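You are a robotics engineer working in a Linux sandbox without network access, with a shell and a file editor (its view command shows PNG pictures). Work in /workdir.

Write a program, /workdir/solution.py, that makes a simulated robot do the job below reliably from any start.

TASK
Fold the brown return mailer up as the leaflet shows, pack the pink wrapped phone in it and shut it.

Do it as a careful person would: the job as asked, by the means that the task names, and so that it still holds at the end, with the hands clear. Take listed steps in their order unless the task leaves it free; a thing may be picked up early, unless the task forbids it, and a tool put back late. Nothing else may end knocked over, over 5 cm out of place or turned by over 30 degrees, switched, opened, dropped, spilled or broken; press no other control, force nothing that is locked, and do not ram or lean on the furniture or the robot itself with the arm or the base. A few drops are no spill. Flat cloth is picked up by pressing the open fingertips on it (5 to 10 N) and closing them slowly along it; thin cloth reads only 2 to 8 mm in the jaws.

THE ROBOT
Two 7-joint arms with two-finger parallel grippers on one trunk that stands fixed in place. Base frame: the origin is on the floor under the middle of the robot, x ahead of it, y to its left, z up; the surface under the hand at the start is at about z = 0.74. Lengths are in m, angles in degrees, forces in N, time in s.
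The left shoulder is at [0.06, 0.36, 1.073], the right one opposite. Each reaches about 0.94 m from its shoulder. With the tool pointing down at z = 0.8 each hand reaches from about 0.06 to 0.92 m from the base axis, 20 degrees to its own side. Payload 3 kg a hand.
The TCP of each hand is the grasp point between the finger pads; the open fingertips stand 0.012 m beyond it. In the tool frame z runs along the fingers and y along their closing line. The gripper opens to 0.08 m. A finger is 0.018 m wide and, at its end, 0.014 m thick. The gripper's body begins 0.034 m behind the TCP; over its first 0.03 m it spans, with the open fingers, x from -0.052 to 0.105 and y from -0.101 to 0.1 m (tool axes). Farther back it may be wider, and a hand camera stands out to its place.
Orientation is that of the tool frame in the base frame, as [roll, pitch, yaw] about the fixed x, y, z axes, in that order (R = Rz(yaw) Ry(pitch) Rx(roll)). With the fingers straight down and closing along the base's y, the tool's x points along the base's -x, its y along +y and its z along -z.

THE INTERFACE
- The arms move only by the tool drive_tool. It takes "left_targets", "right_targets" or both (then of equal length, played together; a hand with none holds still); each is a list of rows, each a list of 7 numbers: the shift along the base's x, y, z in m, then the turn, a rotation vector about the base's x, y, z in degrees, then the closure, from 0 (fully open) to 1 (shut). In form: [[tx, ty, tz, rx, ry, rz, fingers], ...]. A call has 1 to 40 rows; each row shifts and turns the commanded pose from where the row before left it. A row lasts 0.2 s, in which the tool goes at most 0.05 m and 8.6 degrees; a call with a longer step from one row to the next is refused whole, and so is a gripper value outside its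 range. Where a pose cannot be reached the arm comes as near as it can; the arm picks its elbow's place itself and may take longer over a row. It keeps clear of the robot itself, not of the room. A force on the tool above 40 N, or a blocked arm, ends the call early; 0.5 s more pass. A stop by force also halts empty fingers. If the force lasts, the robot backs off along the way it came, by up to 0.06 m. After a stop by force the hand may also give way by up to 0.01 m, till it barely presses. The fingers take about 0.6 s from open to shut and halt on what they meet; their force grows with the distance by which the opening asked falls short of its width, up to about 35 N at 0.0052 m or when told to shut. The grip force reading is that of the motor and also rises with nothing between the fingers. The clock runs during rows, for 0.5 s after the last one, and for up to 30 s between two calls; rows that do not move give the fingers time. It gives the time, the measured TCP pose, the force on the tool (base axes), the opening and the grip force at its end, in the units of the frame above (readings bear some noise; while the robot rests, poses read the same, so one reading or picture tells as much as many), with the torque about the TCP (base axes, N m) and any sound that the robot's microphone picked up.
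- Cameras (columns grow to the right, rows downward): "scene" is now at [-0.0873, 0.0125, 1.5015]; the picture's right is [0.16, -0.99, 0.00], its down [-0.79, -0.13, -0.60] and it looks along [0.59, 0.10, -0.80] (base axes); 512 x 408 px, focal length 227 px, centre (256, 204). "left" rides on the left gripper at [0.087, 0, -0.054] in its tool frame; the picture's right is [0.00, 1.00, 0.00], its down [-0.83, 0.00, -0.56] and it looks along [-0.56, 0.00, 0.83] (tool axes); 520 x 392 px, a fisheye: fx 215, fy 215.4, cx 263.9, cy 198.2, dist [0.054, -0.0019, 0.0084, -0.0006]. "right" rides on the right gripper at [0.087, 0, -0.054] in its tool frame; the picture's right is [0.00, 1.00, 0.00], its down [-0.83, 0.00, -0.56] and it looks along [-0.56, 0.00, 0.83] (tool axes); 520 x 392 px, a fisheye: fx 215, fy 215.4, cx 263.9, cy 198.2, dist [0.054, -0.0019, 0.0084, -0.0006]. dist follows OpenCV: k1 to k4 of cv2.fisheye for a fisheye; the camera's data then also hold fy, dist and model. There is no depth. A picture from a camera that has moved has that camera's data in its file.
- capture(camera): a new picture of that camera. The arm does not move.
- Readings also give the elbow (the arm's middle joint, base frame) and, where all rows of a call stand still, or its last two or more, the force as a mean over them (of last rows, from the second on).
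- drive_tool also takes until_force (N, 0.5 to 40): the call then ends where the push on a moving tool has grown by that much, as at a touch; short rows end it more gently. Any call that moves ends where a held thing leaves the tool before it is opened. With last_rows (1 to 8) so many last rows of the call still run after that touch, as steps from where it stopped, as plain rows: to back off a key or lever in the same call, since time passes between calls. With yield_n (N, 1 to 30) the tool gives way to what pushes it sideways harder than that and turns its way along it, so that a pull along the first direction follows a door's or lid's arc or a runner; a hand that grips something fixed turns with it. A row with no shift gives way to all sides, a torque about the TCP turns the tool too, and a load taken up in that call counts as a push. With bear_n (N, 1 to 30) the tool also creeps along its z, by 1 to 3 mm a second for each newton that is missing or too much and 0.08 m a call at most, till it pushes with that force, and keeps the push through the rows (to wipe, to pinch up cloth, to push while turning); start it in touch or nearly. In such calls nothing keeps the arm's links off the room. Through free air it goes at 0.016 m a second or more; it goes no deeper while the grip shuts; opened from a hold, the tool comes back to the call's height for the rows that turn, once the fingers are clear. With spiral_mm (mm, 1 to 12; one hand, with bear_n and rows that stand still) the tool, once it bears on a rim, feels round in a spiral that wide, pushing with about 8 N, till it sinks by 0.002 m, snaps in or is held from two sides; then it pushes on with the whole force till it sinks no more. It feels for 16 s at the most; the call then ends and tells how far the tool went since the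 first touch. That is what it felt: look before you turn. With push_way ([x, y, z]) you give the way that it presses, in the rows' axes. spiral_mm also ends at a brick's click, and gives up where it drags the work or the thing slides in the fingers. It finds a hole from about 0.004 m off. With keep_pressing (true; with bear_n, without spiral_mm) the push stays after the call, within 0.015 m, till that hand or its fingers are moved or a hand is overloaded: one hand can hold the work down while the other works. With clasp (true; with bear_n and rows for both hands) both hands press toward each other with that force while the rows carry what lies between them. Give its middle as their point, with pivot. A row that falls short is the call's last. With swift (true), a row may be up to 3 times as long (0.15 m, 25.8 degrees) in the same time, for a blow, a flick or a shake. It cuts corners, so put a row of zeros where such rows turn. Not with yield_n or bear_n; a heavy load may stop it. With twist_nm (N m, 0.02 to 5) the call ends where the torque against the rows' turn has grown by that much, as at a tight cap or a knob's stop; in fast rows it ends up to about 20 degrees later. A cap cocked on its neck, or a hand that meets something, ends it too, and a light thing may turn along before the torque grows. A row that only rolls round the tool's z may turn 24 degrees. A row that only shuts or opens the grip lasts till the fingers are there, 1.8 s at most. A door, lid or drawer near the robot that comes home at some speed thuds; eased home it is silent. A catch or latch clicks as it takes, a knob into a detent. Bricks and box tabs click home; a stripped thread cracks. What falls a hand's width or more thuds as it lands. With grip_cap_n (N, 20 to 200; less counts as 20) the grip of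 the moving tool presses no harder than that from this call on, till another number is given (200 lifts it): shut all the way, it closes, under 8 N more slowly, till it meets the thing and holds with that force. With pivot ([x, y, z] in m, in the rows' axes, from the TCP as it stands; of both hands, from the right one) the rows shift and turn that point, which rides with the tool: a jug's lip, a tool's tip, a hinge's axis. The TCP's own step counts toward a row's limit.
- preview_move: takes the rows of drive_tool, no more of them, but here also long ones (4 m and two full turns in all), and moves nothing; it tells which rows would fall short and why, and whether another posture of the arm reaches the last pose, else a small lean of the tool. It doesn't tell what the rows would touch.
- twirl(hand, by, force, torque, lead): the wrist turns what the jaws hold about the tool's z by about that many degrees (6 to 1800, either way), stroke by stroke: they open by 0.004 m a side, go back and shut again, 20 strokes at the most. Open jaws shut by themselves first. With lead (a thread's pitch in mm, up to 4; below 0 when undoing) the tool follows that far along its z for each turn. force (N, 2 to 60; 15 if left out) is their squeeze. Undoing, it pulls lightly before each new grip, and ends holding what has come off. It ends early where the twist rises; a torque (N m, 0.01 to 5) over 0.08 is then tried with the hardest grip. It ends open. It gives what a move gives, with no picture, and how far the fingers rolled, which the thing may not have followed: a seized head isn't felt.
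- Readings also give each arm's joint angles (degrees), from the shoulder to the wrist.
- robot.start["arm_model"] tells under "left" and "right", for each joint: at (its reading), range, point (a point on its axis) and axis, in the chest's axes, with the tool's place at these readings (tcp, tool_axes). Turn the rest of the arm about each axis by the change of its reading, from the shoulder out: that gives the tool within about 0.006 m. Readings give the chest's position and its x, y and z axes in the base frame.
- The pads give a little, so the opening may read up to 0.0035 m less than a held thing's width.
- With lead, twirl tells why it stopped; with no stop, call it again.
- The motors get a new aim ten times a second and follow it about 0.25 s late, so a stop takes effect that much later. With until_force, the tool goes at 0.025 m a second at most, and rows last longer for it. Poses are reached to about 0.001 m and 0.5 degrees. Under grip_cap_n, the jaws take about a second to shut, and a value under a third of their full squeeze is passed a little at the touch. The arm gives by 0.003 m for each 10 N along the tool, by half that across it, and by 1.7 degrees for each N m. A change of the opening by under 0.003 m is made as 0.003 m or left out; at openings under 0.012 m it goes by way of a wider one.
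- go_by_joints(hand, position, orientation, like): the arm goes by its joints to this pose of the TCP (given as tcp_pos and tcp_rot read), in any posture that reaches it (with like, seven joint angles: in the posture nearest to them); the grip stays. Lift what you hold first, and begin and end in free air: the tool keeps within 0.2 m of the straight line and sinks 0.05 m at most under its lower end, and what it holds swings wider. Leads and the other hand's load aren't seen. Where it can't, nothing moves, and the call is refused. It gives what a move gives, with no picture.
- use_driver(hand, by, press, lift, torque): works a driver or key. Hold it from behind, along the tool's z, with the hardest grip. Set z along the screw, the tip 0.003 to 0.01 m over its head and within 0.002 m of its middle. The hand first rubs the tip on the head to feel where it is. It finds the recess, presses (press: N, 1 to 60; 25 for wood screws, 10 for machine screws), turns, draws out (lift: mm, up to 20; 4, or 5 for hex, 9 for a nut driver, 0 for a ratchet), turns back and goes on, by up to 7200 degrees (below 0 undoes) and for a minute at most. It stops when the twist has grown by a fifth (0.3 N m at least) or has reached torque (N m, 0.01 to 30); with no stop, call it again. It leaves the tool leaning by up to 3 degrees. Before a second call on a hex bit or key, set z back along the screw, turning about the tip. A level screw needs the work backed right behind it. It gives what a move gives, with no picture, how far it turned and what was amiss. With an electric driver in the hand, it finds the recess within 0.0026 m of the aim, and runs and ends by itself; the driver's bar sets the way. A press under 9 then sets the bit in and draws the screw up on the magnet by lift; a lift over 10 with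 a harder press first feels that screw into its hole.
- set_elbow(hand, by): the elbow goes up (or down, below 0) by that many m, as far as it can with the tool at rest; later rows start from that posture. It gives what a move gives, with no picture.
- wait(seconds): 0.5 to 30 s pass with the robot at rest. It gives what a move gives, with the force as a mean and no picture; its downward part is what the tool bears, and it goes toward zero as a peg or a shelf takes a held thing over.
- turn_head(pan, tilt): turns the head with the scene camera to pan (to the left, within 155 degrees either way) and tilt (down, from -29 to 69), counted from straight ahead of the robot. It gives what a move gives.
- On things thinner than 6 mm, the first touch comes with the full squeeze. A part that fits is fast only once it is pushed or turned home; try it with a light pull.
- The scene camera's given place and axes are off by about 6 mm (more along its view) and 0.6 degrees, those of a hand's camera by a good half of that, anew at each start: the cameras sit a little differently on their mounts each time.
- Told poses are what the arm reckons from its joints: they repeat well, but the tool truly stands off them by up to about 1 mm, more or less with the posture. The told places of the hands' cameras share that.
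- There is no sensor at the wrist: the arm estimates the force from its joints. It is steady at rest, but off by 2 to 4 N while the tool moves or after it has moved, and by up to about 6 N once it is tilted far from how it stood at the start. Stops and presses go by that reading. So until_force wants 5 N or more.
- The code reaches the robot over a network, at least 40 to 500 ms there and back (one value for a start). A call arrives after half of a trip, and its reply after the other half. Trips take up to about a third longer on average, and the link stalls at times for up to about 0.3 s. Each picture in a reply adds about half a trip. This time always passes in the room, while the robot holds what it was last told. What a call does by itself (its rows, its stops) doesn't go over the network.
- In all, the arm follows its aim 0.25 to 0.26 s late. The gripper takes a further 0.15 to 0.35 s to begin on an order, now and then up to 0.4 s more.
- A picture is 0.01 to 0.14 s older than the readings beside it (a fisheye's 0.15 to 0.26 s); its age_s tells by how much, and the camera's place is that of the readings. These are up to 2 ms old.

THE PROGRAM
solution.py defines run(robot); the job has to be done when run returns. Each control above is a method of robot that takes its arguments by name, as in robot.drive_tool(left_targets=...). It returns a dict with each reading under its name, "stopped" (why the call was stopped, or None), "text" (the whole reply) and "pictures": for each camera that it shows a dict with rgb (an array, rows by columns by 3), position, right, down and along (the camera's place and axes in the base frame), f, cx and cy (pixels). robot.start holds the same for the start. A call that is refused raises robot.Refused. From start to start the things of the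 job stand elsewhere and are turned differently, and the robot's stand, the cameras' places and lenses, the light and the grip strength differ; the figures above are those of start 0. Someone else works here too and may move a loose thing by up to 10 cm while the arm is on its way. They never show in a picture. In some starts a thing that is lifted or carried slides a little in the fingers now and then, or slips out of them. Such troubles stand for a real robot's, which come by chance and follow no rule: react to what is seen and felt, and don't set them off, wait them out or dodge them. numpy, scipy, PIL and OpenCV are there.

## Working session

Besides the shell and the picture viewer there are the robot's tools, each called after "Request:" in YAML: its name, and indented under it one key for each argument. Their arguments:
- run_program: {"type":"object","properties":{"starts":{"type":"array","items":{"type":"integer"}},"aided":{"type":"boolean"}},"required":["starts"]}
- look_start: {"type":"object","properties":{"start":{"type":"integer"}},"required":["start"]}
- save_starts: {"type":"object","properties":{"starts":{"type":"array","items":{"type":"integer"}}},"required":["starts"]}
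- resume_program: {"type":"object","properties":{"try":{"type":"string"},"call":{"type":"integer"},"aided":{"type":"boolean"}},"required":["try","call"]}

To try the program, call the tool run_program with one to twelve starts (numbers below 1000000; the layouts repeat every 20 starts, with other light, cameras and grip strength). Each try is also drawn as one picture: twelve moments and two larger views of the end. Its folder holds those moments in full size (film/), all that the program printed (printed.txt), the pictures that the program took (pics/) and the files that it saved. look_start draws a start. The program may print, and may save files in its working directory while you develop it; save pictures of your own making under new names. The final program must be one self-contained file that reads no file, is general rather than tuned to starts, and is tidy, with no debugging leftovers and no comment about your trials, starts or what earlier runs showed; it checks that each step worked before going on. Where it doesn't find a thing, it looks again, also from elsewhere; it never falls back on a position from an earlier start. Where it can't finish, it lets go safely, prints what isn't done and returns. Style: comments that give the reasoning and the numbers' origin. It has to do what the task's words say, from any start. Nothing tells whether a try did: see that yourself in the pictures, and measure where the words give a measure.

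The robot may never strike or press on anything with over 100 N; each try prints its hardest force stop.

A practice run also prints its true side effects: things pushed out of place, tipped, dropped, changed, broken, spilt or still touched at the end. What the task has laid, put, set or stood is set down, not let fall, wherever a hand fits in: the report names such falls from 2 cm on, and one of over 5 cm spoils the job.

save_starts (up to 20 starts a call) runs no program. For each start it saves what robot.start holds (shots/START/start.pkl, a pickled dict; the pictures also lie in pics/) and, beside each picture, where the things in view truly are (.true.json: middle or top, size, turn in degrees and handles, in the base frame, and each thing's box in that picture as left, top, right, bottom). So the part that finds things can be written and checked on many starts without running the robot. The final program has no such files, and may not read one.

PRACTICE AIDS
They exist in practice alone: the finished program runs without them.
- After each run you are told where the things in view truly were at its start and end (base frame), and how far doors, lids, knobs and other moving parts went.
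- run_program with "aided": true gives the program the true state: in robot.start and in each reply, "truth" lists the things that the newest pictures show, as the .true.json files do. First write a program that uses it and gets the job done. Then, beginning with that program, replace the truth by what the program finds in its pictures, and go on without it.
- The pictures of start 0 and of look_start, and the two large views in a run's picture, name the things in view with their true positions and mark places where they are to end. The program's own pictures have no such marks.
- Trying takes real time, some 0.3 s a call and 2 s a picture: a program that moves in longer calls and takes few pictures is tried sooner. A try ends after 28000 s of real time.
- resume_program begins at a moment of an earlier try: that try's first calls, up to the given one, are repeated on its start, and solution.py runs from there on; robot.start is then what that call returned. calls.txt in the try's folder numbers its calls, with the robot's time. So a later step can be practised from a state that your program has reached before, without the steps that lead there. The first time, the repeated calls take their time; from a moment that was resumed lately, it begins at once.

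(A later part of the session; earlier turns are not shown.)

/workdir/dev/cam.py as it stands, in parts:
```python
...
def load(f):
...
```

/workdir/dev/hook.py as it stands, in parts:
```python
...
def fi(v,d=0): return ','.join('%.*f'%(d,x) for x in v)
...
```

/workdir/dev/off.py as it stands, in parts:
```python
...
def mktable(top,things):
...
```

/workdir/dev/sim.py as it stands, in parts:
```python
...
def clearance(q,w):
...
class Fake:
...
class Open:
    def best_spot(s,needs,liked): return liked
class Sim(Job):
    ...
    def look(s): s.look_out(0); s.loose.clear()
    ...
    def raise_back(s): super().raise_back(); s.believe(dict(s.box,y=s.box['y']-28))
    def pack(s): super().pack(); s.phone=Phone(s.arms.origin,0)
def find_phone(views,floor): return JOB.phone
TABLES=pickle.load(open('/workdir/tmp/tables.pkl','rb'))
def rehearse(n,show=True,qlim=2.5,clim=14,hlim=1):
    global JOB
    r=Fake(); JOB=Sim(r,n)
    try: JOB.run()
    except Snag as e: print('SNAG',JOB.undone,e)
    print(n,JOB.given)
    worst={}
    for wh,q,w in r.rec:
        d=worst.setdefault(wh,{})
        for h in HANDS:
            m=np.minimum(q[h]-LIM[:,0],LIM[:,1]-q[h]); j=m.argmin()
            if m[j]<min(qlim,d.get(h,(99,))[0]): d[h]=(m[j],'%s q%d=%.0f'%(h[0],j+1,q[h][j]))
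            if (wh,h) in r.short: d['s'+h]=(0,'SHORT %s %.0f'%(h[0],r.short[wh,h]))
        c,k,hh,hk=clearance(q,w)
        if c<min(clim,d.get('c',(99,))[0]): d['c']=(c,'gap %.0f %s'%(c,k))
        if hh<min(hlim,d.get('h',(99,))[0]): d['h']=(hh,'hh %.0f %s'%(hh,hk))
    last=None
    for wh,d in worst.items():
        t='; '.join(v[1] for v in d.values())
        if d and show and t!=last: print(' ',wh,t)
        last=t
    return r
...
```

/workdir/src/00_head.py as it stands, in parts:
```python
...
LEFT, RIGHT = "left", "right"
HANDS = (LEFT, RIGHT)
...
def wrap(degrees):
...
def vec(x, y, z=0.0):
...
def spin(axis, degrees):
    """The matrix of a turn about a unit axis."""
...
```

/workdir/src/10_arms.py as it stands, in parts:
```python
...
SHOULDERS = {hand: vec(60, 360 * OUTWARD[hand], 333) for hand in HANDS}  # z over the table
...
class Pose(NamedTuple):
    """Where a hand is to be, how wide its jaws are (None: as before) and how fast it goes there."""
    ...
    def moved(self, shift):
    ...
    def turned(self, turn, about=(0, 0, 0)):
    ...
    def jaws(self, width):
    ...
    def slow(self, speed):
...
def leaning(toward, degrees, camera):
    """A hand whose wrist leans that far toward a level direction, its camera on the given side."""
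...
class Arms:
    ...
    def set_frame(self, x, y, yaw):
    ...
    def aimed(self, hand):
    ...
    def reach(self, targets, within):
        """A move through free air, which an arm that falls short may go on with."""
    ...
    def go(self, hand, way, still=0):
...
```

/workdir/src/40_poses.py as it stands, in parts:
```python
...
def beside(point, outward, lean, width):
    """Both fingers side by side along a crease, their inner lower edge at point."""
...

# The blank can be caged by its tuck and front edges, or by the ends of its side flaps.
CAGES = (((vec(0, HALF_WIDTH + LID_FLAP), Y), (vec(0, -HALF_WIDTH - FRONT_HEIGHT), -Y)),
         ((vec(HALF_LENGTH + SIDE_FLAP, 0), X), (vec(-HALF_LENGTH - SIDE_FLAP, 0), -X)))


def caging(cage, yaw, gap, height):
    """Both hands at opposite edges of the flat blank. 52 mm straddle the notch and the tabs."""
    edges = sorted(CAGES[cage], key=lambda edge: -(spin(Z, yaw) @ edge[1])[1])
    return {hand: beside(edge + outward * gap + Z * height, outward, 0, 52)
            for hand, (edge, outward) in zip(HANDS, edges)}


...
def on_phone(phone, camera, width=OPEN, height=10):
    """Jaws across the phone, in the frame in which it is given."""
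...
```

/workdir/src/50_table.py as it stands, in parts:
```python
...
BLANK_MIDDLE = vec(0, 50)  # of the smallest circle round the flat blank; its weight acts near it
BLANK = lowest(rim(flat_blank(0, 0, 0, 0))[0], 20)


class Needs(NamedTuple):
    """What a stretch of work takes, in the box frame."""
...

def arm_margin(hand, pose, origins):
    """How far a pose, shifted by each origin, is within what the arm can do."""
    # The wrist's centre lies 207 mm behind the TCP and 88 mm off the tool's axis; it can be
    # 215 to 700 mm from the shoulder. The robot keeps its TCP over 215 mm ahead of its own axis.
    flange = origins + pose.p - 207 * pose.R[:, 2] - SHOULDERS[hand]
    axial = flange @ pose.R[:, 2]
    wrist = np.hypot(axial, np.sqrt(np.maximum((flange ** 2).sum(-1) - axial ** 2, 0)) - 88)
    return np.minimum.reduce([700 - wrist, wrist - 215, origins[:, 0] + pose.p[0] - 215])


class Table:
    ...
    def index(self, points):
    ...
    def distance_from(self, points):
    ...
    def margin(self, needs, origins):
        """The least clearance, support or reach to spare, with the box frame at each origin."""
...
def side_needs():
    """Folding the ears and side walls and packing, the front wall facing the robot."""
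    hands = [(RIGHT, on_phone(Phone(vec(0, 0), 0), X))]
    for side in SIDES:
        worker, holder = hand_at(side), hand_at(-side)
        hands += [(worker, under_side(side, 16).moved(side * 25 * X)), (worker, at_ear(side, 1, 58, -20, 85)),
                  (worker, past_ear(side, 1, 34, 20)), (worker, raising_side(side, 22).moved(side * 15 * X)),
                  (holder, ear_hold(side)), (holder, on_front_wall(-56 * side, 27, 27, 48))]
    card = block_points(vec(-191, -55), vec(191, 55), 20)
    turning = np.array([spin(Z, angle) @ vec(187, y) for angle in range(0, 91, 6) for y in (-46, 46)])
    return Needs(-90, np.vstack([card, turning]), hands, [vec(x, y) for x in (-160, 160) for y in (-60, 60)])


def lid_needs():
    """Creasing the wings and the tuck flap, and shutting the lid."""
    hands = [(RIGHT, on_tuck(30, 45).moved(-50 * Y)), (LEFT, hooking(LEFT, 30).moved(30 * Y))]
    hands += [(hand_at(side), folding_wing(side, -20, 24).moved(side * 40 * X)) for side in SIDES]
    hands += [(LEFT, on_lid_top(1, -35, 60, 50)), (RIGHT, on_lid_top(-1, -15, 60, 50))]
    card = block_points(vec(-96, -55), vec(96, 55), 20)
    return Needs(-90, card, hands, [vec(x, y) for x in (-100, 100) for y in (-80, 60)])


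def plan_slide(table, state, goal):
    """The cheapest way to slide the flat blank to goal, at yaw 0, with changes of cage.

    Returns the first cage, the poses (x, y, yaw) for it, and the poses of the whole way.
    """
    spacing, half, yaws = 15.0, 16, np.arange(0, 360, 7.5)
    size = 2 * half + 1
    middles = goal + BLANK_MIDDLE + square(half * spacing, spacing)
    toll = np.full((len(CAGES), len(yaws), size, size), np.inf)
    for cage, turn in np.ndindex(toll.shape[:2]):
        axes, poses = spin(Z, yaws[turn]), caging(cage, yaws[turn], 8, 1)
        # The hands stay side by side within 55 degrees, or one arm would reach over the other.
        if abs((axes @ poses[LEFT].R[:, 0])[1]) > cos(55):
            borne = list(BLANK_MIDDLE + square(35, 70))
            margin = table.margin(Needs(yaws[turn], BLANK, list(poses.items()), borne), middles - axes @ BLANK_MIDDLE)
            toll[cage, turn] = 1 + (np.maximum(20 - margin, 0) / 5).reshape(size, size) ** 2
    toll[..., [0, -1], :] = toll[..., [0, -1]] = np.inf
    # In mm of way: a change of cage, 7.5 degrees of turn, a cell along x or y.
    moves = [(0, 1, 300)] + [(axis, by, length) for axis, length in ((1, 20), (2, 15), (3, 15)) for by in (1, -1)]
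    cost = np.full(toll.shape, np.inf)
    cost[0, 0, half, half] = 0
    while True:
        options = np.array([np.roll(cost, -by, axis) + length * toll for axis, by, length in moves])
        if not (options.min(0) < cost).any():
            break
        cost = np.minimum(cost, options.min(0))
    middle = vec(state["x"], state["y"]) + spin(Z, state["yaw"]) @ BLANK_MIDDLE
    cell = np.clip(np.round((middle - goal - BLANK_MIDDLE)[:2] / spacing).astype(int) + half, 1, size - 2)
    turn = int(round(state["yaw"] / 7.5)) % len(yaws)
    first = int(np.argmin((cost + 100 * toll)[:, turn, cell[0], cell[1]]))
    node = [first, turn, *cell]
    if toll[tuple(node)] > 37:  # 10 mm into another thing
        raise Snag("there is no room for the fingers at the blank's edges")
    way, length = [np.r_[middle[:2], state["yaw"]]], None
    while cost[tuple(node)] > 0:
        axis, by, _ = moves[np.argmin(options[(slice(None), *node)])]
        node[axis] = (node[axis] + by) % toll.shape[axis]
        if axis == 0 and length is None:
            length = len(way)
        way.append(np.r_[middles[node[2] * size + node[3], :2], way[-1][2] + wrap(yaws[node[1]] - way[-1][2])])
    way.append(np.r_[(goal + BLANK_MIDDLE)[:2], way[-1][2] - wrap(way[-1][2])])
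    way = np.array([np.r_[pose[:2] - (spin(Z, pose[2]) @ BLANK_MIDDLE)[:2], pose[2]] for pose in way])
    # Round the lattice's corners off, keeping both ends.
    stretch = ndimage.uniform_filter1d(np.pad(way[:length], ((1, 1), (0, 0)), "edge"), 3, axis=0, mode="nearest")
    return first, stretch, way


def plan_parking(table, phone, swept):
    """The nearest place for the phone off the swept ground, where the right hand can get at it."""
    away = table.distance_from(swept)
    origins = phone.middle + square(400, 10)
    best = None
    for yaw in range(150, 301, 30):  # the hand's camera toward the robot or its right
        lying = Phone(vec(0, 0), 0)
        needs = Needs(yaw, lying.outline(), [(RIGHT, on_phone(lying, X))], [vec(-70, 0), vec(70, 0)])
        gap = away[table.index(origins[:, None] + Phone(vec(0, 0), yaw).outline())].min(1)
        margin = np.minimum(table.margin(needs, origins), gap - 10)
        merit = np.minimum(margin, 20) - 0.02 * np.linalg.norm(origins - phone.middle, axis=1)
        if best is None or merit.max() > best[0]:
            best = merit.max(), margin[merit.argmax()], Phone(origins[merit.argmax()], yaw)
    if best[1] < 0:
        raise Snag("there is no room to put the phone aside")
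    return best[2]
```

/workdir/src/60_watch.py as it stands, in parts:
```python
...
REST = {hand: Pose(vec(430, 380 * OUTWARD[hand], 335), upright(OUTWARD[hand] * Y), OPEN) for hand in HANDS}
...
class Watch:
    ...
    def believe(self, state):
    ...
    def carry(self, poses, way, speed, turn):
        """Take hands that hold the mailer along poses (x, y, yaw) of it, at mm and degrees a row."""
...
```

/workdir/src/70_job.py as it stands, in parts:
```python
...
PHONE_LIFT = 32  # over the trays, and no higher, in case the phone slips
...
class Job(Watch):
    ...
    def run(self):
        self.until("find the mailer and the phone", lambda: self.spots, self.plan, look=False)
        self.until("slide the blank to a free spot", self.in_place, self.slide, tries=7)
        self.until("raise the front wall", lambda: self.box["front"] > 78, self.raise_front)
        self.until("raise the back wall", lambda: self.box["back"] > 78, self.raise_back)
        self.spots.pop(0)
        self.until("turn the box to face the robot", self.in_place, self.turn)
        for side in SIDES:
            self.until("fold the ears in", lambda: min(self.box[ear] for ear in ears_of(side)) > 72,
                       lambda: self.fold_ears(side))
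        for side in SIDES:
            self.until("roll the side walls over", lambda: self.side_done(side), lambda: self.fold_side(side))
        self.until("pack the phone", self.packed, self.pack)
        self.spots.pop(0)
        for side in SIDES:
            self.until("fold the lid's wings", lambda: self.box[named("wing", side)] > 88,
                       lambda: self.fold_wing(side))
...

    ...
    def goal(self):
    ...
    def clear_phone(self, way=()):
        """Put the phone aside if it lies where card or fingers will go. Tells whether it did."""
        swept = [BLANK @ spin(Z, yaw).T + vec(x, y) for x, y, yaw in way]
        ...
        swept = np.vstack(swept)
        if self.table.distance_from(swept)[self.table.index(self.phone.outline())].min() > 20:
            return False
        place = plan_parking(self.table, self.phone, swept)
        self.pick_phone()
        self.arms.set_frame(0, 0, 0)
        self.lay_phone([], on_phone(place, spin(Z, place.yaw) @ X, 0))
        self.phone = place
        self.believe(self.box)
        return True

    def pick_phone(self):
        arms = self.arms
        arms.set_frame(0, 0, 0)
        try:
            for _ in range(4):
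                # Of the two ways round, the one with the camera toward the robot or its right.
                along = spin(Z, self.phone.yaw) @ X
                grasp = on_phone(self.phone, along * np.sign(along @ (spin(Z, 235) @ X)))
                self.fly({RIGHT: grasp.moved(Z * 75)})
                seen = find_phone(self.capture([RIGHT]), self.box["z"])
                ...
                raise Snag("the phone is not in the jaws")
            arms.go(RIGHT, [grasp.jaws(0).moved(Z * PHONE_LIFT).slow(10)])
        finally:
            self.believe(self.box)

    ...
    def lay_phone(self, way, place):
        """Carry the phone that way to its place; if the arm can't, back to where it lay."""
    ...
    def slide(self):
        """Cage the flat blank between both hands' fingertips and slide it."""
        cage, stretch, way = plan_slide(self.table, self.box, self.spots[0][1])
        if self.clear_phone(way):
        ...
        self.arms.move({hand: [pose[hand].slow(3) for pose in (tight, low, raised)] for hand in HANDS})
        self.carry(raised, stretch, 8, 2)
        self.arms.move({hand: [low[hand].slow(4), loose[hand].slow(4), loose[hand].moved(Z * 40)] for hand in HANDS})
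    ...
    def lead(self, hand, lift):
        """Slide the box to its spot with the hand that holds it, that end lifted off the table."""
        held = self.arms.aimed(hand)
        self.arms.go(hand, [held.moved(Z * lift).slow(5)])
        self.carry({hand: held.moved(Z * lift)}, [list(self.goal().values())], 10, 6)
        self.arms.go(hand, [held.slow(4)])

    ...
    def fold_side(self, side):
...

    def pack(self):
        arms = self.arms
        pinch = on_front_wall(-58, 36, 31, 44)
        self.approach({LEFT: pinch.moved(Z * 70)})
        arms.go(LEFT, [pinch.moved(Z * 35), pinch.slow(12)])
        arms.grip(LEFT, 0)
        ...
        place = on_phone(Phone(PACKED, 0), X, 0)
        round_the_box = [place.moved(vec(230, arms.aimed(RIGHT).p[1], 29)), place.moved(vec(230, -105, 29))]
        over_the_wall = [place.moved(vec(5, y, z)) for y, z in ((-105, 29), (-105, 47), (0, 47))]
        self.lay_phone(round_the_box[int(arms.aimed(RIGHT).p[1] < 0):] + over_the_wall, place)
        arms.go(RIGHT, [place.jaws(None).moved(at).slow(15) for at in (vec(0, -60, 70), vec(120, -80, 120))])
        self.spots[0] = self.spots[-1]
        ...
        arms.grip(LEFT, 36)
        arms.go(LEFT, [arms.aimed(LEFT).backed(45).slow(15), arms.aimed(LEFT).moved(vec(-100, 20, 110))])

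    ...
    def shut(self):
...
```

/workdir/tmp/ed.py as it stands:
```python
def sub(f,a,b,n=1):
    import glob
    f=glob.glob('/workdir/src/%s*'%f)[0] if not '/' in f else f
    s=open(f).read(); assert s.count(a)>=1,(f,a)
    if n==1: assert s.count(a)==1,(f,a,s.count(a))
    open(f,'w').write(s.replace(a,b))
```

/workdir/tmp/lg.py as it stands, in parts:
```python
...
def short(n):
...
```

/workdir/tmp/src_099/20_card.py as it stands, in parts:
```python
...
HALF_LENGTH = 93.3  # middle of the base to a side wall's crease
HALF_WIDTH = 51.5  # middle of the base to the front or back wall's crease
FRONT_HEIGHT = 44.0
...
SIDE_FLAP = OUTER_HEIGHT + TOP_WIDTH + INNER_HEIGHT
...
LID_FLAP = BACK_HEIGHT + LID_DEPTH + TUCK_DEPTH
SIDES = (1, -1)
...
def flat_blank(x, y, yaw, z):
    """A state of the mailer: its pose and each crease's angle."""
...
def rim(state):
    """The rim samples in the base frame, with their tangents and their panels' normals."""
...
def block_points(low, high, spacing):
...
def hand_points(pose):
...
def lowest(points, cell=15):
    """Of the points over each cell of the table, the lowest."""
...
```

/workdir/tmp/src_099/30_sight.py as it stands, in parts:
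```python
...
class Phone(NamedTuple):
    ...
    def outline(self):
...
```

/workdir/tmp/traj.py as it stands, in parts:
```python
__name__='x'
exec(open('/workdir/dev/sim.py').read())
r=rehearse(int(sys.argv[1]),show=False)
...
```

View /workdir/tmp/m.png

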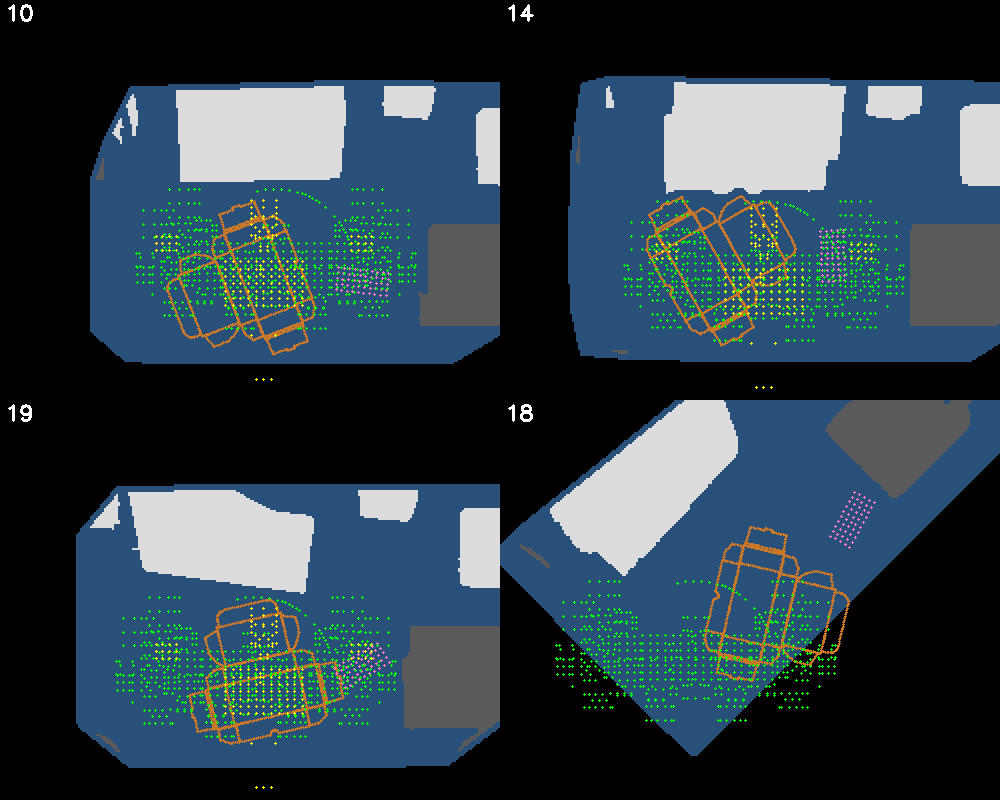

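```bash
cd /workdir; export OMP_NUM_THREADS=1; grep -n "PHONE_" src/30_sight.py | head -4; cat > /tmp/e.py <<'EOF'
exec(open('tmp/ed.py').read())
sub('40','''# The blank can be caged by its tuck and front edges, or by the ends of its side flaps.
CAGES = (((vec(0, HALF_WIDTH + LID_FLAP), Y), (vec(0, -HALF_WIDTH - FRONT_HEIGHT), -Y)),
         ((vec(HALF_LENGTH + SIDE_FLAP, 0), X), (vec(-HALF_LENGTH - SIDE_FLAP, 0), -X)))


def caging(cage, yaw, gap, height):
    """Both hands at opposite edges of the flat blank. 52 mm straddle the notch and the tabs."""
    edges = sorted(CAGES[cage], key=lambda edge: -(spin(Z, yaw) @ edge[1])[1])
    return {hand: beside(edge + outward * gap + Z * height, outward, 0, 52)
            for hand, (edge, outward) in zip(HANDS, edges)}
''','''# The blank can be caged by its tuck and front edges, or by the ends of its side flaps. Jaws of
# 52 mm straddle the notch or the tabs; where there is no room, narrow ones stand beside the notch.
TUCK_AND_FRONT = (vec(0, HALF_WIDTH + LID_FLAP), Y), (vec(0, -HALF_WIDTH - FRONT_HEIGHT), -Y)
SIDE_ENDS = tuple((side * (HALF_LENGTH + SIDE_FLAP) * X, side * X) for side in SIDES)
CAGES = (TUCK_AND_FRONT, 0, 52), (SIDE_ENDS, 0, 52), (TUCK_AND_FRONT, 32, 14), (TUCK_AND_FRONT, -32, 14)


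def caging(cage, yaw, gap, height):
    """Both hands at opposite edges of the flat blank."""
    edges, shift, width = cage
    edges = sorted(edges, key=lambda edge: -(spin(Z, yaw) @ edge[1])[1])
    return {hand: beside(edge + outward * gap + vec(shift, 0, height), outward, 0, width)
            for hand, (edge, outward) in zip(HANDS, edges)}
''')
sub('50','''        axes, poses = spin(Z, yaws[turn]), caging(cage, yaws[turn], 8, 1)''','''        axes, poses = spin(Z, yaws[turn]), caging(CAGES[cage], yaws[turn], 8, 1)''')
sub('50','''            toll[cage, turn] = 1 + (np.maximum(20 - margin, 0) / 5).reshape(size, size) ** 2
''','''            narrow = poses[LEFT].w < 50  # holds the blank less surely
            toll[cage, turn] = 1 + 3 * narrow + (np.maximum(15 - margin, 0) / 5).reshape(size, size) ** 2
''')
sub('50','''    moves = [(0, 1, 300)] + [(axis''','''    moves = [(0, by, 300) for by in range(1, len(CAGES))]
    moves += [(axis''')
sub('50','cost[0, 0, half, half] = 0','cost[np.isfinite(toll[:, 0, half, half]), 0, half, half] = 0')
sub('50','if toll[tuple(node)] > 37:  # 10 mm into another thing','if toll[tuple(node)] > 30:  # over 10 mm into another thing')
sub('50','return first, stretch, way','return CAGES[first], stretch, way')
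sub('50','''def arm_margin(hand, pose, origins):
    """How far a pose, shifted by each origin, is within what the arm can do."""
    # The wrist's centre lies 207 mm behind the TCP and 88 mm off the tool's axis; it can be
    # 215 to 700 mm from the shoulder. The robot keeps its TCP over 215 mm ahead of its own axis.
    flange = origins + pose.p - 207 * pose.R[:, 2] - SHOULDERS[hand]
    axial = flange @ pose.R[:, 2]
    wrist = np.hypot(axial, np.sqrt(np.maximum((flange ** 2).sum(-1) - axial ** 2, 0)) - 88)
    return np.minimum.reduce([700 - wrist, wrist - 215, origins[:, 0] + pose.p[0] - 215])
''','''def stretch(hand, pose, origins=0):
    """From the shoulder to the wrist's centre, 207 mm behind the TCP and 88 mm off the tool's axis."""
    flange = origins + pose.p - 207 * pose.R[:, 2] - SHOULDERS[hand]
    axial = flange @ pose.R[:, 2]
    return np.hypot(axial, np.sqrt(np.maximum((flange ** 2).sum(-1) - axial ** 2, 0)) - 88)


def arm_margin(hand, pose, origins):
    """How far a pose, shifted by each origin, is within what the arm can do."""
    # The robot keeps its TCP over 215 mm ahead of its own axis.
    length = stretch(hand, pose, origins)
    return np.minimum.reduce([LONGEST - length, length - SHORTEST, origins[:, 0] + pose.p[0] - 215])


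def grasping(phone, like):
    """Of the two ways round, the one with the camera nearer to like.

    Far out, the hand leans toward its shoulder, which gains 3.6 mm a degree.
    """
    along, outward = spin(Z, phone.yaw) @ X, (phone.middle - SHOULDERS[RIGHT]) * (1, 1, 0)
    pose = on_phone(phone, along * np.sign(along @ like))
    lean = np.clip((stretch(RIGHT, pose) - LONGEST) / 3.6, 0, 14)
    return pose.turned(spin(np.cross(outward, Z) / np.linalg.norm(outward), lean), pose.p)
''')
sub('50','''BLANK = lowest(rim(flat_blank(0, 0, 0, 0))[0], 20)
''','''BLANK = lowest(rim(flat_blank(0, 0, 0, 0))[0], 20)
SHORTEST, LONGEST = 203, 700  # from shoulder to wrist, by the range of the elbow joint
''')
sub('50','''    stretch = ndimage.uniform_filter1d''','''    smooth = ndimage.uniform_filter1d''')
sub('50','return CAGES[first], stretch, way','return CAGES[first], smooth, way')
sub('70','cage, stretch, way = plan_slide','cage, first_part, way = plan_slide')
sub('70','self.carry(raised, stretch, 8, 2)','self.carry(raised, first_part, 8, 2)')
sub('50','[vec(x, y) for x in (-100, 100) for y in (-80, 60)])','[vec(x, y) for x in (-70, 70) for y in (-50, 45)])')
sub('50','''        merit = np.minimum(margin, 20) - 0.02 * np.linalg.norm(origins - phone.middle, axis=1)
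''','''        way = np.linalg.norm(origins - phone.middle, axis=1) + 2 * abs(wrap(2 * (yaw - phone.yaw)))
        merit = np.minimum(margin, 20) - 0.02 * way
''')
sub('70','''        """Put the phone aside if it lies where card or fingers will go. Tells whether it did."""''','''        """Move the phone if it lies where card or fingers will go, or too far out for an upright
        hand. Tells whether it did."""''')
sub('70','''        if self.table.distance_from(swept)[self.table.index(self.phone.outline())].min() > 20:
            return False
        place = plan_parking(self.table, self.phone, swept)
        self.pick_phone()
        self.arms.set_frame(0, 0, 0)
        self.lay_phone([], on_phone(place, spin(Z, place.yaw) @ X, 0))
''','''        gap = self.table.distance_from(swept)[self.table.index(self.phone.outline())].min()
        if gap > 20 and stretch(RIGHT, on_phone(self.phone, X)) < LONGEST + 5:
            return False
        place = plan_parking(self.table, self.phone, swept)
        held = self.pick_phone()
        turn = spin(Z, place.yaw - np.degrees(np.arctan2(held.R[1, 0], held.R[0, 0])))
        self.arms.set_frame(0, 0, 0)
        self.lay_phone([], held.moved(-self.phone.middle).turned(turn).moved(place.middle))
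''')
sub('70','''    def pick_phone(self):
        arms = self.arms
''','''    def pick_phone(self):
        """Returns the pose, in the base frame, at which the jaws shut."""
        arms = self.arms
''')
sub('70','''                # Of the two ways round, the one with the camera toward the robot or its right.
                along = spin(Z, self.phone.yaw) @ X
                grasp = on_phone(self.phone, along * np.sign(along @ (spin(Z, 235) @ X)))
''','''                grasp = grasping(self.phone, spin(Z, 235) @ X)  # the camera toward the robot or its right
''')
sub('70','''            along = spin(Z, self.phone.yaw) @ X
            grasp = on_phone(self.phone, along * np.sign(along @ grasp.R[:, 0]))
''','''            grasp = grasping(self.phone, grasp.R[:, 0])
''')
sub('70','''            arms.go(RIGHT, [grasp.jaws(0).moved(Z * PHONE_LIFT).slow(10)])
''','''            arms.go(RIGHT, [grasp.jaws(0).moved(Z * PHONE_LIFT).slow(10)])
            return grasp.jaws(0)
''')
sub('70','''    def pack(self):
        arms = self.arms
''','''    def pack(self):
        if self.clear_phone():
            return
        arms = self.arms
''')
EOF
python3 /tmp/e.py; python3 - <<'EOF'
import re
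s=open('/workdir/dev/sim.py').read()
s=s.replace("    def pack(s): super().pack(); s.phone=Phone(s.arms.origin,0)","    def lead(s,hand,lift):\n        super().lead(hand,lift)\n        if hand==LEFT: s.phone=Phone(s.arms.origin,0)\n    def slide(s):\n        c,a,w=plan_slide(s.table,s.box,s.spots[0][1]); s.cages=getattr(s,'cages',[])+['%s%d:%d/%d'%('TS'[c[0] is SIDE_ENDS],c[1],len(a),len(w))]; super().slide()\n    def clear_phone(s,way=()):\n        r=super().clear_phone(way)\n        if r: s.cages=getattr(s,'cages',[])+['park '+fi([*s.phone.middle[:2],s.phone.yaw])]\n        return r")
s=s.replace("print(n,JOB.given)","print(n,JOB.given,*getattr(JOB,'cages',[]))")
s=s.replace("qlim=2.5","qlim=.3")
open('/workdir/dev/sim.py','w').write(s)
EOF
(python3 dev/sim.py "[2,10,15,19,0,1,3,4,6,7]" > tmp/a.txt 2>&1 &  python3 dev/sim.py "[14,18,8,5,9,11,12,13,16,17]" > tmp/b.txt 2>&1; wait); cat tmp/a.txt tmp/b.txt | uniq | cut -c1-160
```

```text
253:PHONE_LENGTH, PHONE_WIDTH, PHONE_HEIGHT = 126.0, 56.0, 22.0
262:        return block_points(-vec(PHONE_LENGTH, PHONE_WIDTH) / 2, vec(PHONE_LENGTH, PHONE_WIDTH) / 2, 14) \
285:                           for z in (PHONE_HEIGHT - 3, 5))
290:            if abs(max(size) - SLEEVE_LENGTH) > 12 or abs(min(size) - PHONE_WIDTH) > 12:
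2 ['410,110', '405,100', '370,120'] T0:11/9 park 566,-221,180 T0:11/9
  t770 89 r-3/41(hover:2<feel_table:9) r-8/46(look_out:5) r-25/46(look_out:5)
10 ['430,110', '435,60', '390,90'] T32:11/9 park 306,-156,270 T32:11/9
  t770 92 r-3/36(hover:2<feel_table:9) r22/32(look_out:5)
15 ['490,150', '525,120', '440,110'] T0:19/17 park 788,-162,150 T0:19/17
  t816 108 r-4/43(look_out:5)
19 ['420,110', '415,110', '370,90'] S0:13/26 park 286,-174,300 S0:13/26 T0:17/15
  t849 117 r-5/45(look_out:5) r83/28(hover:4<fold_ears:9) r-29/35(look_out:5) r20/29(look_out:5)
0 ['460,110', '485,140', '430,90'] T0:14/12 park 665,-185,180 T0:14/12
  t796 99 r6/37(look_out:5) r-17/58(look_out:5)
1 ['460,110', '465,60', '430,90'] S0:15/28 park 649,-258,150 S0:15/28 T0:17/15
  t831 102 r6/37(look_out:5) r77/29(hover:4<fold_ears:9) r-37/31(look_out:5) r-17/58(look_out:5)
3 ['460,110', '465,190', '430,100'] T0:13/11 park 662,-94,180 T0:13/11
  t787 96 r6/37(look_out:5) l-154/30(hover:4<pack:5) r-13/52(look_out:5)
4 ['460,110', '475,140', '430,90'] T0:15/13 park 692,-173,150 T0:15/13
  t801 101 r6/37(look_out:5) r-17/58(look_out:5)
6 ['450,110', '465,150', '430,90'] S0:15/26 park 627,-190,210 S0:15/26 T0:15/13
  t830 104 r3/39(look_out:5) r-17/58(look_out:5)
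7 ['450,110', '445,140', '410,90'] T0:10/8 park 628,-180,270 T0:10/8
  t791 100 r-7/38(hover:2<feel_table:9) r3/39(look_out:5) r67/34(hover:4<fold_ears:9)
SNAG slide the blank to a free spot it does not work after several tries
14 ['400,110', '405,90', '370,90'] T32:5/57 park 580,-232,180 T32:5/57 T0:21/54 S0:16/35 S0:3/22 S0:3/22 S0:3/22
  t269 40 r-3/38(hover:2<feel_table:9)
SNAG pack the phone a hand cannot reach its place
18 ['520,180', '455,260', '460,140'] T0:8/41 S0:13/35 T0:26/24
  look_out:5 SHORT r 1272
  lay_phone:5<pack:14 SHORT r 1329
  pack:15 SHORT r 58
  t671 73
8 ['460,110', '465,130', '430,90'] S0:10/19 park 664,-153,180 S0:10/19 T0:13/11
  t827 105 r6/37(look_out:5) r-17/58(look_out:5)
5 ['450,110', '455,80', '420,90'] S0:15/28 park 318,-173,150 S0:15/28 T0:17/15
  pick_phone:19<pack:8 SHORT r 2
  t830 105 r3/39(look_out:5) r-40/31(look_out:5)
9 ['450,110', '465,90', '430,90'] T0:9/36 park 326,-157,150 T0:9/36 S0:19/29 T0:14/12
  t878 117 r3/39(look_out:5) r1/37(look_out:5) r-17/58(look_out:5)
11 ['450,110', '465,60', '430,90'] T0:16/14 park 643,-263,150 T0:16/14
  t783 94 r3/39(look_out:5) r-20/28(look_out:5) r-17/58(look_out:5)
12 ['470,110', '465,60', '430,90'] T0:15/13 park 344,-252,300 T0:15/13
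  t787 99 r9/34(look_out:5) r-25/29(look_out:5) r-17/58(look_out:5)
13 ['460,110', '475,90', '430,90'] S0:7/24 park 330,-154,240 S0:7/24 T0:21/19
  straighten_back:9<fold_side:26 SHORT r 5
  t816 100 r6/37(look_out:5) r68/30(hover:4<fold_ears:9) r-17/58(look_out:5)
16 ['450,110', '465,130', '430,90'] T0:17/15 park 269,-86,270 T0:17/15
  t772 91 r3/39(look_out:5) r-17/58(look_out:5)
17 ['450,110', '465,90', '430,90'] T0:10/8 park 669,-214,150 T0:10/8
  t799 103 r-4/47(hover:2<feel_table:9) r3/39(look_out:5) r-17/58(look_out:5)
```

```bash
cd /workdir; export OMP_NUM_THREADS=1; cat > /tmp/e.py <<'EOF'
exec(open('tmp/ed.py').read())
sub('50','np.roll(cost, -by, axis) + length * toll for','np.roll(cost + length * toll, -by, axis) for')
sub('50','cost[np.isfinite(toll[:, 0, half, half]), 0, half, half] = 0','cost[:, 0, half, half] = 0')
sub('50','(cost + 100 * toll)','(cost + 300 * toll)')
sub('70','self.slide, tries=7)','self.slide, tries=9)')
sub('70','''        round_the_box = [place.moved(vec(230, arms.aimed(RIGHT).p[1], 29)), place.moved(vec(230, -105, 29))]
        over_the_wall = [place.moved(vec(5, y, z)) for y, z in ((-105, 29), (-105, 47), (0, 47))]
        self.lay_phone(round_the_box[int(arms.aimed(RIGHT).p[1] < 0):] + over_the_wall, place)
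''','''        x, y, _ = arms.aimed(RIGHT).p
        way = [(230, y, 29)] * int(x < 220 and y > 0) + [(230, -105, 29), (5, -105, 29), (5, -105, 47), (5, 0, 47)]
        self.lay_phone([place.moved(point) for point in way], place)
''')
EOF
python3 /tmp/e.py; (python3 dev/sim.py "[14,9,1]" > tmp/a.txt 2>&1 &  python3 dev/sim.py "[18,19,13]" > tmp/b.txt 2>&1; wait); cat tmp/a.txt tmp/b.txt | uniq | cut -c1-160
```

```text
SNAG pack the phone a hand cannot reach its place
14 ['400,110', '405,90', '370,90'] T32:5/53 park 580,-232,180 T32:5/53 T0:20/50 S0:18/32 T0:18/16
  look_out:5 SHORT l 62
  fold_side:22 SHORT l 12
  t697 78 r-3/38(hover:2<feel_table:9) r-11/47(look_out:5) r18/36(look_out:5)
9 ['450,110', '465,90', '430,90'] T0:9/36 park 326,-157,150 T0:9/36 S0:18/29 T0:15/13
  t874 115 r3/39(look_out:5) r-7/41(look_out:5) r-17/58(look_out:5)
1 ['460,110', '465,60', '430,90'] S0:15/28 park 649,-258,150 S0:15/28 T0:17/15
  t825 101 r6/37(look_out:5) r77/29(hover:4<fold_ears:9) r-37/31(look_out:5) r-17/58(look_out:5)
18 ['520,180', '455,260', '460,140'] T0:8/41 S0:13/35 T0:26/24
  t847 107
19 ['420,110', '415,110', '370,90'] S0:13/26 park 286,-174,300 S0:13/26 T0:17/15
  t849 117 r-5/45(look_out:5) r83/28(hover:4<fold_ears:9) r-29/35(look_out:5) r20/29(look_out:5)
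13 ['460,110', '475,90', '430,90'] S0:7/24 park 330,-154,240 S0:7/24 T0:21/19
  straighten_back:9<fold_side:26 SHORT r 5
  t816 100 r6/37(look_out:5) r68/30(hover:4<fold_ears:9) r-17/58(look_out:5)
```

```bash
cd /workdir; export OMP_NUM_THREADS=1; cat tmp/traj.py; cat dev/kin.py
```

```text
__name__='x'
exec(open('/workdir/dev/sim.py').read())
r=rehearse(int(sys.argv[1]),show=False)
last=None; keep=sys.argv[2].split(','); h=sys.argv[3]; prevq=None; on=False
for i,(wh,q,w) in enumerate(r.rec):
    nxt=r.rec[i+1][0] if i+1<len(r.rec) else None
    if any(k in wh for k in keep): on=True
    elif not wh.startswith('look_out'): on=False
    if on and nxt!=wh and (prevq is None or np.abs(q[h]-prevq).max()>8):
        print(wh,fi(q[h]),'sw%.0f'%swivel(h,q[h]),fi(chain(h,q[h])[2]-vec(0,0,740))); prevq=q[h]
import pickle
MODEL=pickle.load(open('/workdir/shots/17/start.pkl','rb'))['arm_model']
LIM=np.array(MODEL[LEFT]['range'])
def chain(hand,q):
    m=MODEL[hand]; R,t=np.eye(3),vec(0,0,1073.1); P=[];A=[];F=[]
    for p,a,by in zip(np.multiply(m['point'],1000),np.array(m['axis']),np.subtract(q,m['at'])):
        a=a/np.linalg.norm(a); P.append(R@p+t); A.append(R@a); T=spin(a,by); R,t=R@T,t+R@(p-T@p); F.append((R,t))
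    return np.array(P),np.array(A),R@np.multiply(m['tcp'],1000)+t,R@Rotation.from_matrix(np.array(m['tool_axes']).T).as_matrix()
def swivel(hand,q):
    P=chain(hand,q)[0]; l=P[4]-P[0]; l/=np.linalg.norm(l); up=Z-l*l[2]; up/=np.linalg.norm(up); e=P[3]-P[0]
    return OUTWARD[hand]*np.degrees(np.arctan2(e@np.cross(up,l),e@up))
def track(hand,q,p,R,n=40,pull=0,q0=None):
    q=np.array(q,float); _,_,p0,R0=chain(hand,q); rv=Rotation.from_matrix(R@R0.T).as_rotvec()
    for s in list(np.linspace(0,1,n+1)[1:])+[1,1]:
        P,A,pc,Rc=chain(hand,q); J=np.vstack([np.cross(A,pc-P).T/1000,A.T])
        e=np.r_[(p0+(p-p0)*s-pc)/1000,Rotation.from_matrix(Rotation.from_rotvec(rv*s).as_matrix()@R0@Rc.T).as_rotvec()]
        free=np.ones(7,bool); dq=np.zeros(7)
        for _ in range(3):
            Jf=J[:,free]; dq[free]=np.degrees(Jf.T@np.linalg.solve(Jf@Jf.T+1e-4*np.eye(6),e-J[:,~free]@np.radians(dq[~free])))
            c=np.clip(q+dq,LIM[:,0]+1,LIM[:,1]-1); over=(np.abs(c-q-dq)>1e-9)&free
            if not over.any(): break
            dq[over]=(c-q)[over]; free&=~over
        q=np.clip(q+dq*min(1,20/np.abs(dq).max().clip(1e-9)),LIM[:,0]+1,LIM[:,1]-1)
    return q
```

```bash
cd /workdir; export OMP_NUM_THREADS=1; python3 tmp/traj.py 14 fold_side,pack left | cut -c1-110 | tail -42 | head -34
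```

```text
SNAG pack the phone a hand cannot reach its place
14 ['400,110', '405,90', '370,90'] T32:5/53 park 580,-232,180 T32:5/53 T0:20/50 S0:18/32 T0:18/16
hover:2<fold_side:8 86,-47,-91,170,-66,22,-31 sw48 342,182,148
fold_side:12 130,-47,-131,151,-112,7,11 sw37 352,152,38
fold_side:20 114,-58,-110,150,-43,38,-40 sw55 380,152,80
fold_side:22 163,-29,-155,162,-47,-20,-40 sw14 352,152,37
fold_side:29 132,-27,-132,164,-65,-8,-29 sw22 351,172,77
look_out:5 66,-37,-60,159,-30,43,-57 sw33 419,258,220
hover:2<fold_side:8 68,-42,-93,167,-36,27,-77 sw42 383,322,122
fold_side:18 108,-39,-132,162,-41,5,-77 sw32 383,307,22
fold_side:23 91,-45,-119,164,-39,14,-80 sw43 383,299,58
roll_over:3<fold_side:27 132,-21,-136,163,-3,3,-3 sw16 405,318,34
roll_over:4<fold_side:27 163,-16,-142,154,-38,16,56 sw10 405,172,61
roll_over:7<fold_side:27 163,-22,-145,151,-52,16,67 sw13 405,169,38
roll_over:9<fold_side:27 163,-26,-147,150,-60,16,72 sw14 405,177,21
roll_over:17<fold_side:27 146,-15,-127,155,-38,20,55 sw12 405,177,79
roll_over:21<fold_side:27 154,-19,-137,155,-49,17,63 sw13 397,185,55
roll_over:22<fold_side:27 73,-21,-66,163,-38,32,42 sw19 397,265,141
look_out:5 80,-56,-73,156,-52,56,-39 sw55 419,250,220
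hover:2<pack:5 112,-36,-113,169,-48,-4,-49 sw36 352,155,111
pack:6 119,-58,-130,152,-112,8,-2 sw50 352,155,41
lead:5<pack:17 114,-61,-130,156,-121,12,4 sw55 317,155,41
pack:19 119,-18,-134,153,-134,-32,31 sw13 337,255,151
look_out:5 163,-7,-154,139,-163,-32,85 sw3 374,245,164
```

```bash
cd /workdir; export OMP_NUM_THREADS=1; cat > /tmp/e.py <<'EOF'
exec(open('tmp/ed.py').read())
sub('50','''    card = block_points(vec(-191, -55), vec(191, 55), 20)
    turning = np.array([spin(Z, angle) @ vec(187, y) for angle in range(0, 91, 6) for y in (-46, 46)])
    return Needs(-90, np.vstack([card, turning]), hands, [vec(x, y) for x in (-160, 160) for y in (-60, 60)])
''','''    card = np.vstack([block_points(vec(-191, -55), vec(191, 55), 20),
                      block_points(vec(-116, 150, 140), vec(116, 150, 140), 20)])  # the lid, pushed back
    return Needs(-90, card, hands, [vec(x, y) for x in (-160, 160) for y in (-60, 60)])
''')
sub('70','''        """Slide the box to its spot with the hand that holds it, that end lifted off the table."""
        held = self.arms.aimed(hand)
        self.arms.go(hand, [held.moved(Z * lift).slow(5)])
        self.carry({hand: held.moved(Z * lift)}, [list(self.goal().values())], 10, 6)
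''','''        """Turn the box and slide it to its spot with the hand that holds it, that end off the table."""
        held, (x, y, yaw) = self.arms.aimed(hand), self.goal().values()
        self.arms.go(hand, [held.moved(Z * lift).slow(5)])
        self.carry({hand: held.moved(Z * lift)}, [(self.box["x"], self.box["y"], yaw), (x, y, yaw)], 10, 6)
''')
sub('70','''arms.aimed(LEFT).moved(vec(-100, 20, 110))])''','''Pose(vec(-150, -60, 150), leaning(-X, 12, -X))])''')
EOF
python3 /tmp/e.py; (python3 dev/sim.py "[14,2,10,0]" > tmp/a.txt 2>&1 &  python3 dev/sim.py "[18,19,13,15]" > tmp/b.txt 2>&1; wait); cat tmp/a.txt tmp/b.txt | uniq | cut -c1-160
```

```text
SNAG pack the phone a hand cannot reach its place
14 ['400,110', '405,90', '370,90'] T32:5/53 park 580,-232,180 T32:5/53 T0:20/50 S0:18/32 T0:18/16
  look_out:5 SHORT l 41
  fold_side:22 SHORT l 12
  t695 78 r-3/38(hover:2<feel_table:9) r-11/47(look_out:5) r18/36(look_out:5)
2 ['410,110', '445,90', '370,120'] T0:11/9 park 566,-231,180 T0:11/9
  pack:19 SHORT l 9
  t784 97 r-3/41(hover:2<feel_table:9) r-8/46(look_out:5) r-26/30(look_out:5) r-25/46(look_out:5)
10 ['430,110', '435,60', '390,90'] T32:11/9 park 306,-156,270 T32:11/9
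  pack:19 SHORT l 2
  t773 93 r-3/36(hover:2<feel_table:9) r22/32(look_out:5)
0 ['460,110', '485,140', '430,90'] T0:14/12 park 665,-185,180 T0:14/12
  t794 99 r6/37(look_out:5) r-17/58(look_out:5)
18 ['520,180', '455,260', '460,140'] T0:8/41 S0:13/35 T0:26/24
  t848 106
19 ['420,110', '445,110', '370,90'] S0:13/26 park 286,-174,300 S0:13/26 T0:17/15
  pack:19 SHORT l 2
  t843 114 r-5/45(look_out:5) r-4/41(look_out:5)
13 ['460,110', '475,90', '430,90'] S0:7/24 park 330,-154,240 S0:7/24 T0:21/19
  straighten_back:9<fold_side:26 SHORT r 5
  t812 98 r6/37(look_out:5) r68/30(hover:4<fold_ears:9) r-17/58(look_out:5)
15 ['490,150', '525,120', '440,110'] T0:19/17 park 788,-162,150 T0:19/17
  t813 108 r-4/43(look_out:5)
```

```bash
cd /workdir; export OMP_NUM_THREADS=1; cat > tmp/lim.py <<'EOF'
exec(open('/workdir/dev/off.py').read())
import json,glob
TABLES=pickle.load(open('/workdir/tmp/tables.pkl','rb'))
for n,sp in ((14,(445,90)),(10,(465,60))):
    top,things,state,phone=TABLES[n]; table=mktable(top,things); o=vec(*sp)[None]
    for N,o in ((side_needs(),o),(lid_needs(),o-vec(45,0))):
        print(n,'card %.0f'%table.margin(Needs(N.yaw,N.card,[],[]),o)[0],' '.join('%s%.0f/%.0f'%(h[0],table.margin(Needs(N.yaw,hand_points(p),[],[]),o)[0],arm_margin(h,p.turned(spin(Z,N.yaw)),o)[0]) for h,p in N.hands))
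    print([int(table.cells[i,np.argmax(table.headroom[i,80:]<0)+80][0]) for i in range(145,205,5)])
    f=glob.glob('/workdir/shots/%d/**/*scene*.true.json'%n,recursive=True)[0]; T=json.load(open(f))
    T=T if isinstance(T,list) else T.get('things',T)
    print([t for t in T if 'leaf' in str(t)][:1])
EOF
python3 tmp/lim.py
```

```text
14 card 62 r70/185 r25/128 r35/240 r90/174 r30/148 l115/137 l120/84 l90/100 l-7/225 l117/101 l120/112 r120/233 r125/177
14 card 160 r240/59 l30/179 r68/189 l43/182 l-10/97 r77/91
[620, 625, 625, 625, 625, 615, 615, 630, 620, 615, 625, 625]
[{'name': 'leaflet', 'centre': [0.706, 0.124, 0.873], 'size': [0.42, 0.193, 0.265], 'yaw': -89.0, 'tilt': 0, 'foot_top_z': [0.74, 1.005], 'box': [201, 101, 289, 174]}]
10 card 72 r84/194 r40/135 r29/246 r103/173 r42/154 l125/166 l130/112 l100/117 l-7/241 l120/126 l130/131 r130/229 r135/173
10 card 170 r260/79 l37/147 r68/201 l49/196 l-5/66 r86/97
[650, 650, 650, 650, 650, 650, 645, 645, 645, 645, 645, 645]
[{'name': 'leaflet', 'centre': [0.733, 0.088, 0.873], 'size': [0.42, 0.193, 0.265], 'yaw': -88.0, 'tilt': 0, 'foot_top_z': [0.74, 1.005], 'box': [152, 66, 277, 156]}]
```

```bash
cd /workdir; export OMP_NUM_THREADS=1; cat > tmp/sc1.py <<'EOF'
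__name__='x'
exec(open('/workdir/dev/sim.py').read())
def trial(n,sw,step,spot=None):
    global JOB
    r=Fake(); JOB=j=Sim(r,n); j.believe(j.first); j.arms.reach(REST,30)
    j.spots=[(nd,j.table.best_spot(nd,p)) for nd,p in((side_needs(),vec(465,60)),(lid_needs(),vec(430,90)))]
    o=j.spots[0][1]; j.believe(dict(j.first,x=o[0],y=o[1],yaw=-90,front=85,back=85)); j.phone=Phone(vec(560,-240),180); j.look(); r.rec=[]; r.short={}
    hov=j.hover; j.hover=lambda t,**k: hov(t,left=sw,**k)
    try:
        (j.pack if step=='pack' else lambda: j.fold_side(1))(); j.look(); res='ok'
    except Snag: res='SNAG'
    g=min(clearance(q,w)[0] for wh,q,w in r.rec); Q=np.array([q[LEFT] for wh,q,w in r.rec])
    return '%d:%s g%.0f s%.0f q5 %.0f q6 %.0f'%(sw,res,g,max([0,*r.short.values()]),Q[:,4].min(),Q[:,5].min())
step=sys.argv[1]
for n in (14,2,10,1):
    print(step,n,' | '.join(trial(n,sw,step) for sw in (0,15,30,42,60,75)),flush=True)
EOF
python3 tmp/sc1.py pack > tmp/a.txt & python3 tmp/sc1.py side > tmp/b.txt; wait; cat tmp/a.txt tmp/b.txt
```

```text
Traceback (most recent call last):
  File "/workdir/tmp/sc1.py", line 16, in <module>
    print(step,n,' | '.join(trial(n,sw,step) for sw in (0,15,30,42,60,75)),flush=True)
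                 ~~~~~~~~~~^^^^^^^^^^^^^^^^^^^^^^^^^^^^^^^^^^^^^^^^^^^^^^^
  File "/workdir/tmp/sc1.py", line 16, in <genexpr>
    print(step,n,' | '.join(trial(n,sw,step) for sw in (0,15,30,42,60,75)),flush=True)
                            ~~~~~^^^^^^^^^^^
  File "/workdir/tmp/sc1.py", line 5, in trial
    r=Fake(); JOB=j=Sim(r,n); j.believe(j.first); j.arms.reach(REST,30)
                                                  ~~~~~~~~~~~~^^^^^^^^^
  File "<string>", line 234, in reach
x.Snag: a hand cannot reach its place
Traceback (most recent call last):
  File "/workdir/tmp/sc1.py", line 16, in <module>
    print(step,n,' | '.join(trial(n,sw,step) for sw in (0,15,30,42,60,75)),flush=True)
                 ~~~~~~~~~~^^^^^^^^^^^^^^^^^^^^^^^^^^^^^^^^^^^^^^^^^^^^^^^
  File "/workdir/tmp/sc1.py", line 16, in <genexpr>
    print(step,n,' | '.join(trial(n,sw,step) for sw in (0,15,30,42,60,75)),flush=True)
                            ~~~~~^^^^^^^^^^^
  File "/workdir/tmp/sc1.py", line 5, in trial
    r=Fake(); JOB=j=Sim(r,n); j.believe(j.first); j.arms.reach(REST,30)
                                                  ~~~~~~~~~~~~^^^^^^^^^
  File "<string>", line 234, in reach
x.Snag: a hand cannot reach its place
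```

```bash
cd /workdir; export OMP_NUM_THREADS=1; sed -i 's/j.believe(j.first); j.arms.reach(REST,30)/j.arms.reach(REST,30); j.believe(j.first)/' tmp/sc1.py; python3 tmp/sc1.py pack > tmp/a.txt & python3 tmp/sc1.py side > tmp/b.txt; wait; cat tmp/a.txt tmp/b.txt
```

```text
pack 14 0:ok g25 s2 q5 -86 q6 -26 | 15:ok g25 s2 q5 -86 q6 -26 | 30:ok g25 s2 q5 -86 q6 -26 | 42:ok g25 s2 q5 -86 q6 -24 | 60:ok g25 s2 q5 -86 q6 -24 | 75:ok g25 s2 q5 -86 q6 -24
pack 2 0:ok g25 s9 q5 -24 q6 -1 | 15:ok g25 s21 q5 -24 q6 -1 | 30:ok g5 s21 q5 -24 q6 -23 | 42:ok g25 s9 q5 -89 q6 -20 | 60:ok g25 s9 q5 -112 q6 -1 | 75:ok g25 s9 q5 -111 q6 -1
pack 10 0:ok g99 s0 q5 -42 q6 40 | 15:ok g99 s0 q5 -42 q6 40 | 30:ok g99 s0 q5 -42 q6 40 | 42:ok g99 s0 q5 -42 q6 40 | 60:ok g99 s0 q5 -42 q6 40 | 75:ok g99 s0 q5 -42 q6 40
pack 1 0:ok g99 s0 q5 -42 q6 39 | 15:ok g99 s0 q5 -42 q6 39 | 30:ok g99 s0 q5 -42 q6 39 | 42:ok g99 s0 q5 -42 q6 39 | 60:ok g99 s0 q5 -42 q6 39 | 75:ok g99 s0 q5 -42 q6 39
side 14 0:ok g30 s0 q5 -66 q6 -20 | 15:ok g30 s0 q5 -66 q6 -20 | 30:ok g30 s0 q5 -66 q6 -20 | 42:ok g30 s0 q5 -47 q6 -18 | 60:ok g30 s0 q5 -108 q6 13 | 75:ok g30 s0 q5 -110 q6 13
side 2 0:ok g-14 s0 q5 -35 q6 3 | 15:ok g-26 s0 q5 -35 q6 -13 | 30:ok g30 s0 q5 -35 q6 -11 | 42:ok g30 s0 q5 -68 q6 -12 | 60:ok g30 s0 q5 -100 q6 11 | 75:ok g30 s0 q5 -104 q6 11
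side 10 0:ok g99 s0 q5 -42 q6 40 | 15:ok g99 s0 q5 -42 q6 40 | 30:ok g99 s0 q5 -42 q6 40 | 42:ok g99 s0 q5 -42 q6 40 | 60:ok g99 s0 q5 -42 q6 40 | 75:ok g99 s0 q5 -42 q6 40
side 1 0:ok g99 s0 q5 -42 q6 39 | 15:ok g99 s0 q5 -42 q6 39 | 30:ok g99 s0 q5 -42 q6 39 | 42:ok g99 s0 q5 -42 q6 39 | 60:ok g99 s0 q5 -42 q6 39 | 75:ok g99 s0 q5 -42 q6 39
```

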